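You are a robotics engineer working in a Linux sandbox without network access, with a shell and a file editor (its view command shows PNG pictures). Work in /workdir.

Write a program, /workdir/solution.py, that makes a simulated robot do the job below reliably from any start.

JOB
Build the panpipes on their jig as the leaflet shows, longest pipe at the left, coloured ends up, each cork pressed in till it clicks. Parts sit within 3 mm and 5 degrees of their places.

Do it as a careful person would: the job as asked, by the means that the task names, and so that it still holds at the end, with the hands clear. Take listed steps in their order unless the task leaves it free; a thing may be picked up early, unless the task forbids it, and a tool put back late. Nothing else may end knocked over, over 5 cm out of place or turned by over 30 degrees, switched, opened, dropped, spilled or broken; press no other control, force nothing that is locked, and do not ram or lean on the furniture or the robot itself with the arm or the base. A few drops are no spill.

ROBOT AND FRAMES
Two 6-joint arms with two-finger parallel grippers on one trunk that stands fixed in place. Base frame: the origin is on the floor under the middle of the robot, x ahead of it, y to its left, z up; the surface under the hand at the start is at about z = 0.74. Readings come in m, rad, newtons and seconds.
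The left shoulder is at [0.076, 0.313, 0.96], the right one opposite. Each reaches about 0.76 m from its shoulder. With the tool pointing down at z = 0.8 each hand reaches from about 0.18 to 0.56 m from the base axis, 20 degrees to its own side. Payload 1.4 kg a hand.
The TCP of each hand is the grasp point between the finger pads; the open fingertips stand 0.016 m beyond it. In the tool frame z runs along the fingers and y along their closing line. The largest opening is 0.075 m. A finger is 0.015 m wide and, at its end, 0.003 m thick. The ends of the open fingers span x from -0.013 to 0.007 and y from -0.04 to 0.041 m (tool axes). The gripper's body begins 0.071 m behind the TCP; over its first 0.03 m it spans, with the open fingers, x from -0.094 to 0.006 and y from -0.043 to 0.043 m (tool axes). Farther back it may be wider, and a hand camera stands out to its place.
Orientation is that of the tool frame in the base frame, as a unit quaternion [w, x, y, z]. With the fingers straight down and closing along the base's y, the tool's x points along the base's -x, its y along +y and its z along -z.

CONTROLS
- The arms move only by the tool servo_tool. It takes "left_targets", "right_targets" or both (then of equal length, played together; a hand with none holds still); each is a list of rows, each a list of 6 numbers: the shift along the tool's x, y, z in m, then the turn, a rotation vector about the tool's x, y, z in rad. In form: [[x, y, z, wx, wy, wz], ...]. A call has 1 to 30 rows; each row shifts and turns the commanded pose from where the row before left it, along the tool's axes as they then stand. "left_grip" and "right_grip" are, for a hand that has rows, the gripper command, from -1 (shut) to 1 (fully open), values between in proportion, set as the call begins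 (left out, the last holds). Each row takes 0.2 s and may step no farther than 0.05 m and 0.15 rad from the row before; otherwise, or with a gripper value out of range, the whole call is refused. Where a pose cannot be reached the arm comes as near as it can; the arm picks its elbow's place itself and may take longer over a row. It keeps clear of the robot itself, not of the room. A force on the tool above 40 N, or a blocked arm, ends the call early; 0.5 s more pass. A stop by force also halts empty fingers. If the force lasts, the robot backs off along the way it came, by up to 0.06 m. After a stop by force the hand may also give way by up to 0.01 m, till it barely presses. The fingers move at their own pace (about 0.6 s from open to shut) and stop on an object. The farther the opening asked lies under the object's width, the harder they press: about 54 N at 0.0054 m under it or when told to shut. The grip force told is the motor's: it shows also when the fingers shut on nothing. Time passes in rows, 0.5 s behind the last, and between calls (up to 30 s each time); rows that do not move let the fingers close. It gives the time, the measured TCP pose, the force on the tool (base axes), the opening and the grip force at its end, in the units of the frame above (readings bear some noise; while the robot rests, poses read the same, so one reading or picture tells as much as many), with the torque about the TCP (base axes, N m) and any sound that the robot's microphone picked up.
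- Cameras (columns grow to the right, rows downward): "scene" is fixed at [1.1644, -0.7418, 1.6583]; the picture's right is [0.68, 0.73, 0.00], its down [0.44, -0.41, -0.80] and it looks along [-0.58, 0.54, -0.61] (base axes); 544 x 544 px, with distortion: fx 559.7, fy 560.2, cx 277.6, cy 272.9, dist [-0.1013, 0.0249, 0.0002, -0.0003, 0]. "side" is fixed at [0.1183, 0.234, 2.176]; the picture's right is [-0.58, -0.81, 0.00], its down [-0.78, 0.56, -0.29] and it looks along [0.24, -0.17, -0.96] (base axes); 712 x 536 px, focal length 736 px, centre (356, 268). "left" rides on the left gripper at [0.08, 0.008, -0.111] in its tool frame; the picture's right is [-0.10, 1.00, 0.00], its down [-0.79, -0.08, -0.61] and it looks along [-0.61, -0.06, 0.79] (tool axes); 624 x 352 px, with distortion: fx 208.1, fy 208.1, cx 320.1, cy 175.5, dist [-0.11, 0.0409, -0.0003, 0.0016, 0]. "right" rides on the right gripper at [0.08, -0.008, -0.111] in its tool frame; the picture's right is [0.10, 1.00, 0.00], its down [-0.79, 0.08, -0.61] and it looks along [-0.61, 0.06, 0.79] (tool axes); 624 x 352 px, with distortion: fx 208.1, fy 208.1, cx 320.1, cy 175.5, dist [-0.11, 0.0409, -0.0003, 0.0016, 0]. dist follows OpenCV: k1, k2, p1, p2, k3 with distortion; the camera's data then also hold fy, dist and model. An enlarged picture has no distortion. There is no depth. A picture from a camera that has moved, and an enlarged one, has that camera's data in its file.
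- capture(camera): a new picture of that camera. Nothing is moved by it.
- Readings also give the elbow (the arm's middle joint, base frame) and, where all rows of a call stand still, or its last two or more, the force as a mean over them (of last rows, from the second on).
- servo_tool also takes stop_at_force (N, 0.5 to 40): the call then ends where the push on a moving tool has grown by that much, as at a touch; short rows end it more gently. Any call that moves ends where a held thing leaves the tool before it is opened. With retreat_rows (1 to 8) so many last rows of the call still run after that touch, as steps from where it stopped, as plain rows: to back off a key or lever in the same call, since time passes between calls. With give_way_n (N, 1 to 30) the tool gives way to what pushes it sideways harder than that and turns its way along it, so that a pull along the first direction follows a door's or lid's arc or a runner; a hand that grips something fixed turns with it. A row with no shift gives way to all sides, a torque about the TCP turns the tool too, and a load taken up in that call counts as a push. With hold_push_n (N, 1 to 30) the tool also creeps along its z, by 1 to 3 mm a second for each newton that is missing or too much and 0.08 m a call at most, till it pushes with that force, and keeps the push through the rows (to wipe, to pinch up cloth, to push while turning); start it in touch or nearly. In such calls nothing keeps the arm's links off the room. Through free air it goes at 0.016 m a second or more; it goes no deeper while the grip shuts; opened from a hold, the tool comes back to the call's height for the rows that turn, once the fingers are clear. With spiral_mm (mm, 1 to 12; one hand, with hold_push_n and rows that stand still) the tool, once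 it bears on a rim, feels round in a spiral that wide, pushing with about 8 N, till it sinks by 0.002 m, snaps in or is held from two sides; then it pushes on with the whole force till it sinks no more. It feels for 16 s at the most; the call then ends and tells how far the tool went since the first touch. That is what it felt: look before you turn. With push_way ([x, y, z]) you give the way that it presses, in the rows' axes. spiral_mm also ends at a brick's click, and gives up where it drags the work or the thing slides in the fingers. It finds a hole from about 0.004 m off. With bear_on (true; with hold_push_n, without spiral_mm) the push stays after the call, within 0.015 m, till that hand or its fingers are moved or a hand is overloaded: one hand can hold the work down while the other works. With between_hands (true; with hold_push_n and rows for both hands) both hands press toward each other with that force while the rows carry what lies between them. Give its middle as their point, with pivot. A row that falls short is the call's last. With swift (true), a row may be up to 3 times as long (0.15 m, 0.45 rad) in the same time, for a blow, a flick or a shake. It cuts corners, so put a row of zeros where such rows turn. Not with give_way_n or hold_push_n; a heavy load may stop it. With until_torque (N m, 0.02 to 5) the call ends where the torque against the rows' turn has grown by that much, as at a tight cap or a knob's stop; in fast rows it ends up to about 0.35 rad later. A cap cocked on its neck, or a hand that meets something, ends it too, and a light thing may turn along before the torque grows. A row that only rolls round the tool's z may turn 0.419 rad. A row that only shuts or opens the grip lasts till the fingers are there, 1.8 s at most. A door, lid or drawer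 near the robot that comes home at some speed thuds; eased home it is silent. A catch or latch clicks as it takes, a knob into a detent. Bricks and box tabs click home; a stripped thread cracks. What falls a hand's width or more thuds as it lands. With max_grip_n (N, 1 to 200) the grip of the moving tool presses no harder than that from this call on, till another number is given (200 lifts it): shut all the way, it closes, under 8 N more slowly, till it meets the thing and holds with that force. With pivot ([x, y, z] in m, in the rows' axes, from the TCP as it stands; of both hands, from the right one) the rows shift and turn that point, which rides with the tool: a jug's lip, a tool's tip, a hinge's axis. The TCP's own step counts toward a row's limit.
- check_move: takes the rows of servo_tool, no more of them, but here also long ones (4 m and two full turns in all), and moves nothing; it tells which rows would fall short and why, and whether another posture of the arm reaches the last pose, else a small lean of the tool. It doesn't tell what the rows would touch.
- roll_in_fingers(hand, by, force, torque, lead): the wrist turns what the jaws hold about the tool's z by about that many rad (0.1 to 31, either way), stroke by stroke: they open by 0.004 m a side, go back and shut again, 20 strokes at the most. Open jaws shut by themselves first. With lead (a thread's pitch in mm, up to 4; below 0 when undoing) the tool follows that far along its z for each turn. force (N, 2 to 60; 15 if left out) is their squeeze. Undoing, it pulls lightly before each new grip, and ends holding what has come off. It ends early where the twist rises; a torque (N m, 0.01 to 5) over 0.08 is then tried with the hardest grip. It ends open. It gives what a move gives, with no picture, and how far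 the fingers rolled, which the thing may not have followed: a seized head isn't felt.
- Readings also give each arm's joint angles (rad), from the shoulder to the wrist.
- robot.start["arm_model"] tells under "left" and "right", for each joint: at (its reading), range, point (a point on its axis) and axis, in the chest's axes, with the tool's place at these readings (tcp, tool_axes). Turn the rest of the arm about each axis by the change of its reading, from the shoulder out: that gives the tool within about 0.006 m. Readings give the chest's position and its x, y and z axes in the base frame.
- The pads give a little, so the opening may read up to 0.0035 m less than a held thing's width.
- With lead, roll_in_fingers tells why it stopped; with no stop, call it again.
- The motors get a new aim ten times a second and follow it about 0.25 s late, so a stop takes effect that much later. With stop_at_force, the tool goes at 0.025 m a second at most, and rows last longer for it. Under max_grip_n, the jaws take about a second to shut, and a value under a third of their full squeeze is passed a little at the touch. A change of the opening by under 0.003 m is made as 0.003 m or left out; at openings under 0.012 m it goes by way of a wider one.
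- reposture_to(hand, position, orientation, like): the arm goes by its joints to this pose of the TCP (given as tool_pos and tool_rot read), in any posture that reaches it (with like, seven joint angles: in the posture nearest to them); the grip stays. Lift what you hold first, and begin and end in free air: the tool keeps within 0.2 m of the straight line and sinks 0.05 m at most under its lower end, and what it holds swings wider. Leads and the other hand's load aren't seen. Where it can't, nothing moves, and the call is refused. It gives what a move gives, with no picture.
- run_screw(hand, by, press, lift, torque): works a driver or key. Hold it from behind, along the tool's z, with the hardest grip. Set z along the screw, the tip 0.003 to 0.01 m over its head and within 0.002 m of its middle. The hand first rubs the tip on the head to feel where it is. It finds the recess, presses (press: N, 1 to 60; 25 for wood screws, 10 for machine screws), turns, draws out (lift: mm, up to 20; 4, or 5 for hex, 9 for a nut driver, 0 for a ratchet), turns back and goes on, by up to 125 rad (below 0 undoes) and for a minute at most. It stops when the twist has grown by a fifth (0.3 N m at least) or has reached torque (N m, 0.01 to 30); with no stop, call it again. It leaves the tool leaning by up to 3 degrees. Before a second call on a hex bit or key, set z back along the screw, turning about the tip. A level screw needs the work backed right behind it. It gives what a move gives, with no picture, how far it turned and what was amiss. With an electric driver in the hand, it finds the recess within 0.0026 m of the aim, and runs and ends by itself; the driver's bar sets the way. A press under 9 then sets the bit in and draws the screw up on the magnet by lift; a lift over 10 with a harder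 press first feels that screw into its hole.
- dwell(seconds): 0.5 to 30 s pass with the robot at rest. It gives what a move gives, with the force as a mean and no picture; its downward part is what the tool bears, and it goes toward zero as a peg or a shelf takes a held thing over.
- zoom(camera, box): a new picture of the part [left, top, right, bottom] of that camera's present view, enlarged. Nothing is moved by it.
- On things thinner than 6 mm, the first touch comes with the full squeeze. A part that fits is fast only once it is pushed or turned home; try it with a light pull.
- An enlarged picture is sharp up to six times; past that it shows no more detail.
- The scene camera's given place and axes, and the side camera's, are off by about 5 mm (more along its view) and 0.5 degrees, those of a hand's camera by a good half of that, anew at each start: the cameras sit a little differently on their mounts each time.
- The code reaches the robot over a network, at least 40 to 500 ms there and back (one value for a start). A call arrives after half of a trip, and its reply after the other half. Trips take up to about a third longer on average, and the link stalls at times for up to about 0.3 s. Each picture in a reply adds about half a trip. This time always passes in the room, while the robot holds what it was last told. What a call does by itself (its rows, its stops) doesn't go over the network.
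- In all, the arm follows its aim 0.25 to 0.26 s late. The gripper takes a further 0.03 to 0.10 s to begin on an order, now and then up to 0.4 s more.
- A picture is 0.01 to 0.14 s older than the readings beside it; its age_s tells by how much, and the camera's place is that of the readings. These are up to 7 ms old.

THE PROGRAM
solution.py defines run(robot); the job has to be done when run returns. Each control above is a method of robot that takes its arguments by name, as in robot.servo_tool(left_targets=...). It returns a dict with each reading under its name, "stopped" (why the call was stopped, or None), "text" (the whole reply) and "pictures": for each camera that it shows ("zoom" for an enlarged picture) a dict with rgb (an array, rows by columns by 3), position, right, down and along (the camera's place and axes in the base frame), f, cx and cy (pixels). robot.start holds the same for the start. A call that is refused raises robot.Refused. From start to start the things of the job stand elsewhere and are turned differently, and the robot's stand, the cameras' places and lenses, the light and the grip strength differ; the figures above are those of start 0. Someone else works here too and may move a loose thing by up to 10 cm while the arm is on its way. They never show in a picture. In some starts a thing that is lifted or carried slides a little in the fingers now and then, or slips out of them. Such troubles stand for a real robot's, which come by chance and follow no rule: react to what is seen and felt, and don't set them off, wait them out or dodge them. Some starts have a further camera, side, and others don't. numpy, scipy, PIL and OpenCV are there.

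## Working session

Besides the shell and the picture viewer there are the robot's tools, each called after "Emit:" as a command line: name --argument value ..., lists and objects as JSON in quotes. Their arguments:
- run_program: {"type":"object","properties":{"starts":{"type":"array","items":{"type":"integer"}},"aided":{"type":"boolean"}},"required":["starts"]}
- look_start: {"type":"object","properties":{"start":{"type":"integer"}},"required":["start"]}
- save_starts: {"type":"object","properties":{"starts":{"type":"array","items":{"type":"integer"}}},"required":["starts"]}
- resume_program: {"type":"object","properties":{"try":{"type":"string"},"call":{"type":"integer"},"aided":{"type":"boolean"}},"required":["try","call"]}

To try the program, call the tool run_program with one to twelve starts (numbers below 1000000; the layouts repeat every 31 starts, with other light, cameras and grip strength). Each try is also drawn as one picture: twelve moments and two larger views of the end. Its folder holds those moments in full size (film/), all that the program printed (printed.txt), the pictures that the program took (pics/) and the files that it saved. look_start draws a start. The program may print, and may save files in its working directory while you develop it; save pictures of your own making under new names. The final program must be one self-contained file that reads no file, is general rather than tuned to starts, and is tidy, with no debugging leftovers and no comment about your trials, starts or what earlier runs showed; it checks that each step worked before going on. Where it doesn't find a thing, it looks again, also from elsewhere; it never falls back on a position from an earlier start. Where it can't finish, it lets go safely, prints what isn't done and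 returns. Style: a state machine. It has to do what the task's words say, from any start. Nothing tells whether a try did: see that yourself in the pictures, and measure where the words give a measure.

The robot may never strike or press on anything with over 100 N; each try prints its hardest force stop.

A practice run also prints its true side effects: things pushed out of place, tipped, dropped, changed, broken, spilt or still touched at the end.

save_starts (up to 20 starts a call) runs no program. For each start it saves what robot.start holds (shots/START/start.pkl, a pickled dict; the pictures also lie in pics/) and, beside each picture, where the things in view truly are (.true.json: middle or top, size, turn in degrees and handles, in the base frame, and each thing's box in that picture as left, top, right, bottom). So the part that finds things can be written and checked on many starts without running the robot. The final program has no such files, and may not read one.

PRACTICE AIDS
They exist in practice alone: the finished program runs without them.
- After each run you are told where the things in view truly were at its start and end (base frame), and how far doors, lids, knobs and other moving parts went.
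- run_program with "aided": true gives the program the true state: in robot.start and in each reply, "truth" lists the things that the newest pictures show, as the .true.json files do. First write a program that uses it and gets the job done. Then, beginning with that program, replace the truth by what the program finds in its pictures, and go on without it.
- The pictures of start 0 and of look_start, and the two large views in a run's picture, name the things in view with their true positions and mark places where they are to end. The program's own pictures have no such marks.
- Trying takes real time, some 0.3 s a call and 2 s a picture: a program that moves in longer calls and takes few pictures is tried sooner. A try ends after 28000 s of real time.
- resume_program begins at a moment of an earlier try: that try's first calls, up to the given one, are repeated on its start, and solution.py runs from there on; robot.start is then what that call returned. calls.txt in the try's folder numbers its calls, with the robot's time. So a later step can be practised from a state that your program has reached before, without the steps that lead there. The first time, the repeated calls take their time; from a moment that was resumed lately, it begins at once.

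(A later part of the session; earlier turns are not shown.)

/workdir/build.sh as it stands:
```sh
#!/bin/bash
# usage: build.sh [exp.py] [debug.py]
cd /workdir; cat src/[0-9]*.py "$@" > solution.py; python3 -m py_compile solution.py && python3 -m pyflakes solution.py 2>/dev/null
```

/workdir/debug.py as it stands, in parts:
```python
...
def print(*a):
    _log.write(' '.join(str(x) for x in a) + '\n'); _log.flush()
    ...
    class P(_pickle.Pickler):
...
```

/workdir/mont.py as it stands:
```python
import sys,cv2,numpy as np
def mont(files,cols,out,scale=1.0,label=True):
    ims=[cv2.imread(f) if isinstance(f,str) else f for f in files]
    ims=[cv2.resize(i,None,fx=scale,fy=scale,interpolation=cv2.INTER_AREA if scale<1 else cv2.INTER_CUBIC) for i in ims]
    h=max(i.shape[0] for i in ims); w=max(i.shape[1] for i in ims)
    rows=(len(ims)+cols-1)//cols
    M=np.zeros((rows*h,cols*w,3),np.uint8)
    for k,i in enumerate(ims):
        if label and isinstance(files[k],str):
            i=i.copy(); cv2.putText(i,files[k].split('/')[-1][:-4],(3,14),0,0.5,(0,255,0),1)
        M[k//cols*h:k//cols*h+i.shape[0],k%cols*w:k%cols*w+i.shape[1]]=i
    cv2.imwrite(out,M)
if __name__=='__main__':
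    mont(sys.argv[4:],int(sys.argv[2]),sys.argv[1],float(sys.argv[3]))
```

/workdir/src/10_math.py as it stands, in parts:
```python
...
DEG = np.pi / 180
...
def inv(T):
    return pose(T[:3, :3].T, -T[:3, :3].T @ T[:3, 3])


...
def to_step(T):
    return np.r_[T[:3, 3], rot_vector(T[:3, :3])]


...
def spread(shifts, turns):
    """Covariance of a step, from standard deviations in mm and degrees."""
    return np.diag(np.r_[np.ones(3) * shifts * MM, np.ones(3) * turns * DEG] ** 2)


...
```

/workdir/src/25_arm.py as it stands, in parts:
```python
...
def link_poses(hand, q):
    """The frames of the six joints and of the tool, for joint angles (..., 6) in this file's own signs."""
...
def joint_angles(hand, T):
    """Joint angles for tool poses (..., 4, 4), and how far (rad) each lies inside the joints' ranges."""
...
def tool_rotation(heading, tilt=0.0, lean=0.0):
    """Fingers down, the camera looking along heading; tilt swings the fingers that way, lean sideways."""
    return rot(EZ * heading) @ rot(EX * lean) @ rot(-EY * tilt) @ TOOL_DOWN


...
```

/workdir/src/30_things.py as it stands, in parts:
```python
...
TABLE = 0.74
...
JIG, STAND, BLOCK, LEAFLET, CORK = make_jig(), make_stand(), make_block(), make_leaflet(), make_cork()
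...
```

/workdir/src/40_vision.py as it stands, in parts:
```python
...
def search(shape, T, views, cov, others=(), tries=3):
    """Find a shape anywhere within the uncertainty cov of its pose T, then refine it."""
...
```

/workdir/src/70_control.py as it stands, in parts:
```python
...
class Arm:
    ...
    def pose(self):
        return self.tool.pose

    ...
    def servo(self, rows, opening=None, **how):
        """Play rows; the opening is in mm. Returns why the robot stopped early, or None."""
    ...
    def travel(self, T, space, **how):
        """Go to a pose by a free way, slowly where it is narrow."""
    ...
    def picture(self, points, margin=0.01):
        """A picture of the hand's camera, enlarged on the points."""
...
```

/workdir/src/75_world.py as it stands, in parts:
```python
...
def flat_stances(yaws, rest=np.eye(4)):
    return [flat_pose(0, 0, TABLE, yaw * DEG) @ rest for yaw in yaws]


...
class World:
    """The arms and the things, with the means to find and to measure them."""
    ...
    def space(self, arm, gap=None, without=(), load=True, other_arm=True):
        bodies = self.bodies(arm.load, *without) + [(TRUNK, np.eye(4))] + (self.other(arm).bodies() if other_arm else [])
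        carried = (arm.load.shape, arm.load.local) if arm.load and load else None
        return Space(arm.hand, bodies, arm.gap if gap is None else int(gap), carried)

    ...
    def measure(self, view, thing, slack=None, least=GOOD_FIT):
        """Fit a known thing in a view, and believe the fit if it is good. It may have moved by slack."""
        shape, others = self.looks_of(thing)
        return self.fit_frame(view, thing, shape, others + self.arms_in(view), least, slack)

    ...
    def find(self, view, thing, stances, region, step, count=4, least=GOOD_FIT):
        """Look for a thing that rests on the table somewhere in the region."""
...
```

Emit:
run_program --starts '[0]'

```text
start 0: the program crashed; ended at 224 s after 129 calls; force stops 0; side effects: pp pipe1 is still touched; picture: runs/014_start0/film.png
truly, at the start (base frame, m): plain band middle [0.327, 0.029, 0.748], turned 47.0 degrees; strap band middle [0.598, 0.108, 0.748], turned -131.0 degrees; cane pipe middle [0.612, 0.31, 0.838], turned -98.0 degrees; cane pipe middle [0.605, 0.258, 0.829], turned -98.0 degrees; cane pipe middle [0.619, 0.361, 0.821], turned -98.0 degrees; cane pipe middle [0.568, 0.369, 0.81], turned -98.0 degrees; cane pipe middle [0.554, 0.266, 0.804], turned -98.0 degrees; cane pipe middle [0.509, 0.324, 0.797], turned -98.0 degrees; cane pipe middle [0.502, 0.273, 0.792], turned -98.0 degrees; cane pipe middle [0.516, 0.376, 0.788], turned -98.0 degrees; tuning cork middle [0.45, -0.077, 0.749], turned 116.0 degrees; tuning cork middle [0.443, -0.16, 0.76], turned -90.0 degrees; tuning cork middle [0.439, -0.252, 0.749], turned 9.0 degrees; tuning cork middle [0.504, -0.071, 0.749], turned 151.0 degrees; tuning cork middle [0.477, -0.263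, 0.749], turned 122.0 degrees; tuning cork middle [0.635, -0.143, 0.749], turned -48.0 degrees
truly, at the end (base frame, m): plain band middle [0.46, 0.08, 0.778], turned -90.0 degrees; strap band middle [0.598, 0.108, 0.748], turned -131.0 degrees; cane pipe middle [0.612, 0.31, 0.838], turned -98.0 degrees; cane pipe middle [0.461, 0.13, 0.867], turned -91.0 degrees; cane pipe middle [0.619, 0.361, 0.821], turned -98.0 degrees; cane pipe middle [0.46, 0.09, 0.819], turned 1.0 degrees; cane pipe middle [0.554, 0.265, 0.804], turned -98.0 degrees; cane pipe middle [0.509, 0.324, 0.797], turned -98.0 degrees; cane pipe middle [0.502, 0.273, 0.792], turned -98.0 degrees; cane pipe middle [0.516, 0.376, 0.788], turned -98.0 degrees; tuning cork middle [0.45, -0.077, 0.749], turned 116.0 degrees; tuning cork middle [0.443, -0.16, 0.76], turned -90.0 degrees; tuning cork middle [0.439, -0.252, 0.749], turned 9.0 degrees; tuning cork middle [0.504, -0.071, 0.749], turned 151.0 degrees; tuning cork middle [0.477, -0.263, 0.749], turned 122.0 degrees; tuning cork middle [0.635, -0.143, 0.749], turned -48.0 degrees
calls 129 real 239s cpu 25s
Traceback (most recent call last):
  File "solution.py", line 1624, in run
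    try: _run(robot)
         ~~~~^^^^^^^
  File "solution.py", line 1524, in run
    assert p.lower(h * MM) < 0.005
           ^^^^^^^^^^^^^^^^^^^^^^^
AssertionError
```

```bash
cd /workdir; sed -n '/^plan pipe 2/,$p' runs/014_start0/log.txt | cut -c1-150 | tail -28; f=$(ls runs/014_start0/o*.jpg | tail -4); python3 mont.py v/a.png 2 1.2 $f
```

```text
plan pipe 2 0.3333333333333333 left grip 13 tool z [ 0.5  -0.07 -0.87] > [ 0.5   0.   -0.87]
   #98 pipe stand 0.90/436 [-0.6 3.5 -0.1 0.1 0.1 0.4] sd[0.4 0.2 0.2 0.1 0.2 0.1]
   #98 pipe 2 0.95/140 [0.1 0.0 -0.0 -0.0 0.0 0.0] sd[0.6 0.2 0.3 0.1 0.2 0.2]
   #101 pipe stand 0.90/442 [-0.2 0.1 -0.2 -0.0 0.0 0.0] sd[0.3 0.2 0.2 0.1 0.1 0.1]
   #101 pipe 2 0.95/133 [0.1 0.0 -0.1 0.0 -0.0 0.0] sd[0.5 0.2 0.2 0.1 0.2 0.2]
  at grip: err [0.5 0.3 -0.2 0.1 0.0 -0.0] force [ 2.4 -0.2  0.6]
  shut: gap 0.0172 grip 25.7 moved [-1.0 0.1 -0.3 -0.1 -0.1 0.1] force [ 0.5 -0.4  1.3]
   #113 pipe 2 0.92/136 [-0.4 -0.5 -0.1 -0.2 0.2 0.1] sd[0.4 0.1 0.3 0.1 0.2 0.9]
  in hand: moved by [-0.1 0.1 0.1 0.1 0.2 -0.2]
  observer at [311.9 -24.  847.8] own [ 325.8  142.9 1008.2]
   #116 jig 0.82/278 [-0.9 -0.8 0.9 -0.1 0.1 0.0] sd[0.2 0.1 0.3 0.1 0.2 0.1]
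   #116 pipe 2 0.93/144 [-0.2 0.6 -0.2 0.1 0.0 0.0] sd[0.3 0.1 0.3 0.1 0.2 0.9]
  part vs seat [-0.1  3.7 38.6] turn [ 0.46  0.29 -0.22] sd [0.4 0.3 0.5 0.2 0.3 0.9]
   #117 jig 0.86/199 [-1.5 0.6 -0.4 0.1 0.1 -0.1] sd[0.3 0.3 0.2 0.1 0.2 0.1]
   #117 pipe 2 0.77/42 [-0.8 0.5 0.6 0.1 -0.2 0.1] sd[0.3 0.4 0.1 0.2 0.2 0.9]
  part vs seat [-0.8  4.  39.1] turn [ 0.51  0.17 -0.17] sd [0.3 0.3 0.2 0.2 0.2 0.9]
   #119 jig 0.81/297 [-0.4 -0.1 0.2 -0.0 0.0 0.0] sd[0.2 0.1 0.3 0.1 0.2 0.1]
   #119 pipe 2 0.94/143 [0.3 0.1 -0.1 -0.0 -0.1 0.0] sd[0.2 0.1 0.2 0.1 0.1 0.9]
  part vs seat [ 0.3  0.2 34.4] turn [-0.12 -0.24  0.06] sd [0.3 0.3 0.3 0.1 0.2 0.9]
   #120 jig 0.86/203 [0.0 -0.0 -0.1 0.0 -0.0 -0.0] sd[0.2 0.2 0.1 0.1 0.1 0.1]
   #120 pipe 2 0.80/44 [-0.2 0.3 0.3 0.1 0.0 0.0] sd[0.3 0.3 0.1 0.2 0.2 0.9]
  part vs seat [ 0.   0.4 34.7] turn [-0.07 -0.26  0.07] sd [0.3 0.2 0.2 0.1 0.2 0.9]
  down to 30.0: err [-2.1 -1.   0.4] force [ 2.5 -1.4  1.5] 
  down to 28.0: err [ 0.2 -0.9  1.9] force [1.4 0.2 3. ] 
  down to 26.0: err [ 1.7 -1.5  3.7] force [ 1.  -1.3  5.2] 
  down to 22.0: err [ 9.  -1.8  7. ] force [-2.5  2.   5.2] 
```

View /workdir/v/a.png

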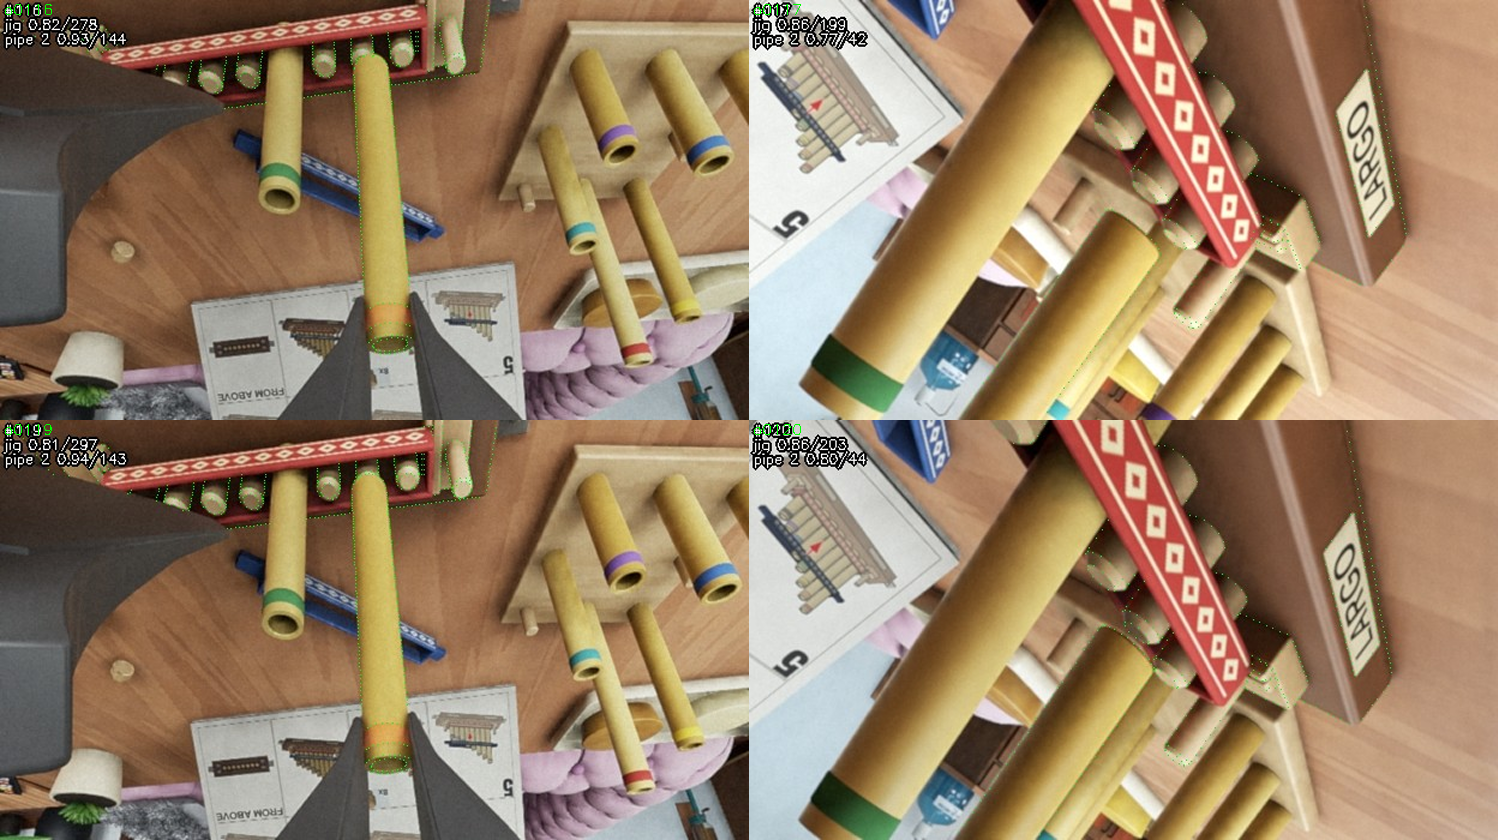

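```bash
cd /workdir; export OMP_NUM_THREADS=1; cat > t.py <<'EOF'
from dev import *
L=[l for l in pickle.load(open(f'runs/{sys.argv[1]}/log.pkl','rb')) if l['hand']==sys.argv[2]]
def J(l):
    q=np.array(l['joints'])[[0,1,3,4,5,6]]; s=1 if l['hand']=='right' else -1
    return np.array([s*q[0],q[1],q[2],q[3],-s*(q[4]-np.pi/2),s*q[5]])
qa=np.array([joint_angles(l['hand'],l['aim'])[0] for l in L]); qr=np.array([joint_angles(l['hand'],l['read'])[0] for l in L]); qj=np.array([J(l) for l in L])
d=np.diff(qa,axis=0,prepend=qa[:1])/DEG; dj=np.diff(qj,axis=0,prepend=qj[:1])/DEG
f=lambda v:' '.join(f'{x:5.2f}' if abs(x)<9.9 else f'{x:5.0f}' for x in v)
for k,l in enumerate(L):
    if int(sys.argv[3])<=l['n']<=int(sys.argv[4]): print(l['n'],len(l['rows']),'cmd',f(d[k]),'|got',f(dj[k]),'|ik-j',f((qr-qj)[k,1:4]/DEG))
print(qj[-1]/DEG)
EOF
python3 t.py 014_start0 left 99 128
```

```text
99 6 cmd  0.36  0.96  2.75 -3.75  0.04 -0.03 |got  0.29  1.03  2.29 -3.38  0.17 -0.29 |ik-j -0.03  0.04 -0.03
100 3 cmd  0.07 -0.13  0.51 -0.41 -0.17  0.20 |got  0.00  0.06  0.40 -0.34  0.00  0.00 |ik-j  0.00 -0.02  0.02
102 5 cmd  0.05 -0.12  3.35 -3.33 -0.09  0.11 |got  0.11  0.34  2.52 -2.86  0.00  0.00 |ik-j -0.12  0.18 -0.20
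103 3 cmd -0.04 -0.37  0.61 -0.28 -0.11  0.10 |got  0.11 -0.74  1.60 -1.03 -0.46  0.17 |ik-j  0.07 -0.11  0.09
104 3 cmd -0.09  0.05 -0.30  0.22  0.17 -0.05 |got -0.11 -0.06  0.00  0.00  0.29  0.00 |ik-j -0.02  0.06 -0.05
105 3 cmd -0.02  0.13 -0.40  0.29  0.09 -0.07 |got -0.11  0.06 -0.40  0.23  0.00  0.00 |ik-j  0.16 -0.26  0.09
106 5 cmd  0.02  0.12  1.61 -1.64  0.01 -0.04 |got  0.11  0.11  1.38 -1.49  0.00  0.00 |ik-j  0.11 -0.18  0.17
107 3 cmd -0.09  0.05  0.12 -0.13  0.13 -0.06 |got  0.00  0.00  0.34 -0.23  0.00  0.00 |ik-j  0.09 -0.21  0.22
108 1 cmd  0.00  0.00  0.00  0.00  0.00  0.00 |got -0.23  0.11 -0.40  0.29  0.11  0.00 |ik-j  0.06 -0.11  0.03
109 2 cmd  0.00  0.00  0.00  0.00  0.00  0.00 |got  0.11  0.11  0.00  0.00  0.00  0.00 |ik-j -0.07 -0.07  0.02
110 4 cmd -0.00 -0.11 -2.50  2.54  0.03  0.13 |got  0.11  0.00 -2.75  2.64  0.00  0.00 |ik-j  0.03 -0.02  0.09
111 4 cmd -0.02 -0.20 -2.25  2.36 -0.03  0.09 |got -0.29  0.00 -2.46  2.58  0.00  0.00 |ik-j -0.16  0.21 -0.18
112 6 cmd  0.17  0.48 -5.97  5.50 -0.11  0.17 |got  0.29  0.40 -6.02  5.39  0.00  0.11 |ik-j  0.02  0.01  0.07
114 12 cmd   -22   -27    41   -11    15   -26 |got   -22   -27    41   -11    15   -25 |ik-j  0.02 -0.02  0.02
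118 4 cmd -0.19  0.18  1.01 -1.45 -0.18 -0.51 |got -0.17 -0.11  1.38 -1.66 -0.17 -0.46 |ik-j -0.07  0.07 -0.07
121 3 cmd -0.00  0.30  0.11 -0.27 -0.08  0.03 |got  0.00  0.17  0.11 -0.34  0.00  0.00 |ik-j  0.04 -0.06  0.06
122 3 cmd  0.03  0.11 -0.04  0.04 -0.11  0.04 |got  0.00  0.00  0.23 -0.17  0.00  0.00 |ik-j  0.03 -0.04 -0.00
123 3 cmd  0.03  0.12 -0.18  0.17 -0.11  0.04 |got -0.11  0.00  0.29 -0.11  0.00 -0.11 |ik-j  0.00 -0.02  0.02
124 3 cmd  0.04  0.13 -0.34  0.22  0.01  0.03 |got -0.11  0.11 -0.63  0.11  0.00  0.00 |ik-j -0.00  0.12 -0.02
125 3 cmd  0.13  0.07 -0.07  0.18 -0.11  0.07 |got  0.34  0.29 -0.57  0.92 -0.40  0.11 |ik-j  0.06 -0.05  0.01
126 4 cmd -0.05 -0.06  0.71 -0.78  0.19  0.00 |got -0.23 -0.46  1.49 -1.20  0.17  0.00 |ik-j -0.06 -0.08  0.05
127 4 cmd -0.00  0.07  0.38 -0.45  0.01  0.00 |got  0.00  0.00  0.11 -0.52  0.11  0.00 |ik-j -0.05  0.03 -0.01
128 4 cmd -0.00  0.07  0.37 -0.44  0.00  0.00 |got  0.00  0.00  0.17 -0.40  0.11  0.00 |ik-j -0.02 -0.06  0.05
[-25.898  17.475  96.085  35.982  12.903 -22.002]
```

```bash
cd /workdir; cp exp.py exp_cork.py; cat > exp.py <<'EOF'


def run(robot):
    w = World(robot)
    arm = w.left
    arm.travel(pose(tool_rotation(-12 * DEG, 25 * DEG), (0.27, 0.24, 1.08)), w.space(arm))
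    corners = np.array([(x, y, TABLE) for x in (0.33, 0.62) for y in (-0.18, 0.32)])
    view = arm.picture(corners)
    w.find(view, w.jig, flat_stances(range(-12, 13, 4)), (0.36, 0.64, -0.15, 0.3), 0.005)
    arm.travel(pose(tool_rotation(-15 * DEG, 25 * DEG), w.jig.middle + (-0.05, 0.02, 0.11)), w.space(arm))
    w.measure(arm.picture(w.jig.corners()), w.jig)
    data = []
    def shot(tag):
        view = arm.picture(w.jig.corners())
        fit = search(JIG, w.jig.pose, [view], spread(2, 0.6))
        data.append(dict(tag=tag, rel=inv(view.pose) @ fit.pose, cov=fit.cov, aim=arm.aim, read=arm.read, cam=view.pose @ inv(arm.camera.pose) @ arm.read @ arm.mount,
                         joints=arm.reply['left_joint angles'], mount=arm.camera.local, q=arm.chain.q, force=arm.force))
        _pickle.dump(data, open('data.pkl', 'wb'))
    shot(-1)
    for j, size in enumerate((0.12, 0.12, 0.15, 0.2, 0.2, 0.2)):
        for sign in [1] * 5 + [-1] * 9 + [1] * 4:
            q = joint_angles('left', arm.aim)[0]; q[j] += sign * size * DEG
            arm.servo([to_step(inv(arm.aim) @ link_poses('left', q)[6]), np.zeros(6), np.zeros(6)])
            shot(j)
EOF
./build.sh exp.py debug.py
```

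```text
(no output)
```

Emit:
run_program --starts '[0]'

```text
start 0: the program ran to its end; ended at 171 s after 221 calls; force stops 0; side effects: none; picture: runs/015_start0/film.png
truly, at the start (base frame, m): plain band middle [0.327, 0.029, 0.748], turned 47.0 degrees; strap band middle [0.598, 0.108, 0.748], turned -131.0 degrees; cane pipe middle [0.612, 0.31, 0.838], turned -98.0 degrees; cane pipe middle [0.605, 0.258, 0.829], turned -98.0 degrees; cane pipe middle [0.619, 0.361, 0.821], turned -98.0 degrees; cane pipe middle [0.568, 0.369, 0.81], turned -98.0 degrees; cane pipe middle [0.554, 0.266, 0.804], turned -98.0 degrees; cane pipe middle [0.509, 0.324, 0.797], turned -98.0 degrees; cane pipe middle [0.502, 0.273, 0.792], turned -98.0 degrees; cane pipe middle [0.516, 0.376, 0.788], turned -98.0 degrees; tuning cork middle [0.45, -0.077, 0.749], turned 116.0 degrees; tuning cork middle [0.443, -0.16, 0.76], turned -90.0 degrees; tuning cork middle [0.439, -0.252, 0.749], turned 9.0 degrees; tuning cork middle [0.504, -0.071, 0.749], turned 151.0 degrees; tuning cork middle [0.477, -0.263, 0.749], turned 122.0 degrees; tuning cork middle [0.635, -0.143, 0.749], turned -48.0 degrees
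truly, at the end (base frame, m): plain band middle [0.327, 0.029, 0.748], turned 47.0 degrees; strap band middle [0.598, 0.108, 0.748], turned -131.0 degrees; cane pipe middle [0.612, 0.31, 0.838], turned -98.0 degrees; cane pipe middle [0.605, 0.258, 0.829], turned -98.0 degrees; cane pipe middle [0.619, 0.361, 0.821], turned -98.0 degrees; cane pipe middle [0.568, 0.369, 0.81], turned -98.0 degrees; cane pipe middle [0.554, 0.266, 0.804], turned -98.0 degrees; cane pipe middle [0.509, 0.324, 0.797], turned -98.0 degrees; cane pipe middle [0.502, 0.273, 0.792], turned -98.0 degrees; cane pipe middle [0.516, 0.376, 0.788], turned -98.0 degrees; tuning cork middle [0.45, -0.077, 0.749], turned 116.0 degrees; tuning cork middle [0.443, -0.16, 0.76], turned -90.0 degrees; tuning cork middle [0.439, -0.252, 0.749], turned 9.0 degrees; tuning cork middle [0.504, -0.071, 0.749], turned 151.0 degrees; tuning cork middle [0.477, -0.263, 0.749], turned 122.0 degrees; tuning cork middle [0.635, -0.143, 0.749], turned -48.0 degrees
calls 221 real 182s cpu 17s
```

```bash
cd /workdir; export OMP_NUM_THREADS=1; cat > t.py <<'EOF'
from dev import *
D=pickle.load(open('runs/015_start0/data.pkl','rb'))
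h='left'; d0=D[0]; mount=d0['mount']; q0=d0['q']
mnom=inv(d0['read'])@d0['cam']
qa=np.array([joint_angles(h,d['aim'])[0] for d in D]); qr=np.array([joint_angles(h,d['cam']@inv(mnom))[0] for d in D])
Jig=link_poses(h,q0)[6]@mount@d0['rel']
qt=[]
for d,r in zip(D,qr):
    q=q0+r-qr[0]; base=q.copy()
    for it in range(3):
        res=lambda q: to_step(inv(d['rel'])@inv(link_poses(h,q)[6]@mount)@Jig)
        Jm=np.array([(res(q+1e-5*e)-res(q))/1e-5 for e in np.eye(6)]).T; W=np.linalg.inv(d['cov']); P=np.eye(6)/(0.3*DEG)**2
        q=q-np.linalg.solve(Jm.T@W@Jm+P,Jm.T@W@res(q)+P@(q-base))
    qt.append(q)
qt=np.array(qt); print('sd',np.sqrt(np.diag(np.linalg.inv(Jm.T@W@Jm+P)))/DEG)
f=lambda v:' '.join(f'{x:4.0f}' for x in v*100/DEG)
tags=np.array([d['tag'] for d in D])
for j in range(6):
    i=np.flatnonzero(tags==j); b=i[0]-1
    print(j,'cmd ',f(qa[i,j]-qa[b,j])); print('  read',f(qr[i,j]-qr[b,j])); print('  t-r ',f((qt-qr)[i,j]-(qt-qr)[0,j]))
    print('  other read sd',f((qr-qa)[i].std(0)),' t-r sd',f((qt-qr)[i].std(0)))
EOF
python3 t.py
```

```text
sd [0.1   0.108 0.185 0.183 0.163 0.122]
0 cmd    12   24   36   48   60   48   36   24   12   -0  -12  -24  -36  -48  -36  -24  -12   -0
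  read    9   16   28   40   54   38   36   25    8    0  -11  -11  -46  -65  -65  -46  -37  -23
  t-r    -8  -14  -23  -26  -28  -16  -12   -4   -1   -3    1    1    0   -1   -3  -18  -25  -25
  other read sd   10   10   14   16   14   12  t-r sd   10    2    2    2    2    2
1 cmd    12   24   36   48   60   48   36   24   12   -0  -12  -24  -36  -48  -36  -24  -12   -0
  read   -1    2   20   20   40   40   39   38   38  -12  -20  -19  -27  -24  -24  -17  -17  -23
  t-r    -0   -1   -1   -2   -2   -1   -0    1    1    5    9    8    1    0    1   -2   -2   -1
  other read sd    7   16   23   19    4    3  t-r sd    4    3    1    2    2    2
2 cmd    15   30   45   60   75   60   45   30   15   -0  -15  -30  -45  -60  -45  -30  -15   -0
  read   50   61   24   50   82   55   27   -3  -46  -75  -56  -56  -64 -111 -108  -29  -32   -2
  t-r     0   -1    2    3    3    2    1    1    5   -0    6    5    3    3    2    3    2   -1
  other read sd    5   14   30   25    2    2  t-r sd    6    2    2    2    2    1
3 cmd    20   40   60   80  100   80   60   40   20    0  -20  -40  -60  -80  -60  -40  -20    0
  read   -1   61   65   59  125  124   66   72   97   34   31   33  -21    0  -16  -16   20   20
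  t-r     3   -1    3    2    2    2    2    4    1    4    5    4    5    4    7    6    4    3
  other read sd   11    5   20   28    4    4  t-r sd    9    2    1    2    1    1
4 cmd    20   40   60   80  100   80   60   40   20   -0  -20  -40  -60  -80  -60  -40  -20   -0
  read   -1   38   37   33   76   73   73   36   37   -2   -1  -36  -36  -99  -96  -36  -36  -35
  t-r     2    1   -1   -4   -3   -3   -4   -2    2    3    2    1    1    1   -2   -2   -3   -2
  other read sd    8    5   14   13   20   13  t-r sd    6    3    1    1    2    2
5 cmd    20   40   60   80  100   80   60   40   20   -0  -20  -40  -60  -80  -60  -40  -20   -0
  read    0    6   43   57   87   85   78   39   39    9    9  -25  -46  -52  -59  -48  -48    7
  t-r     1   -3   -3   -4   -2    0   -3    2    2   -1    1    0    1   -2   -1   -2   -2   -4
  other read sd   10   11   17   12   10   19  t-r sd    8    2    2    2    2    2
```

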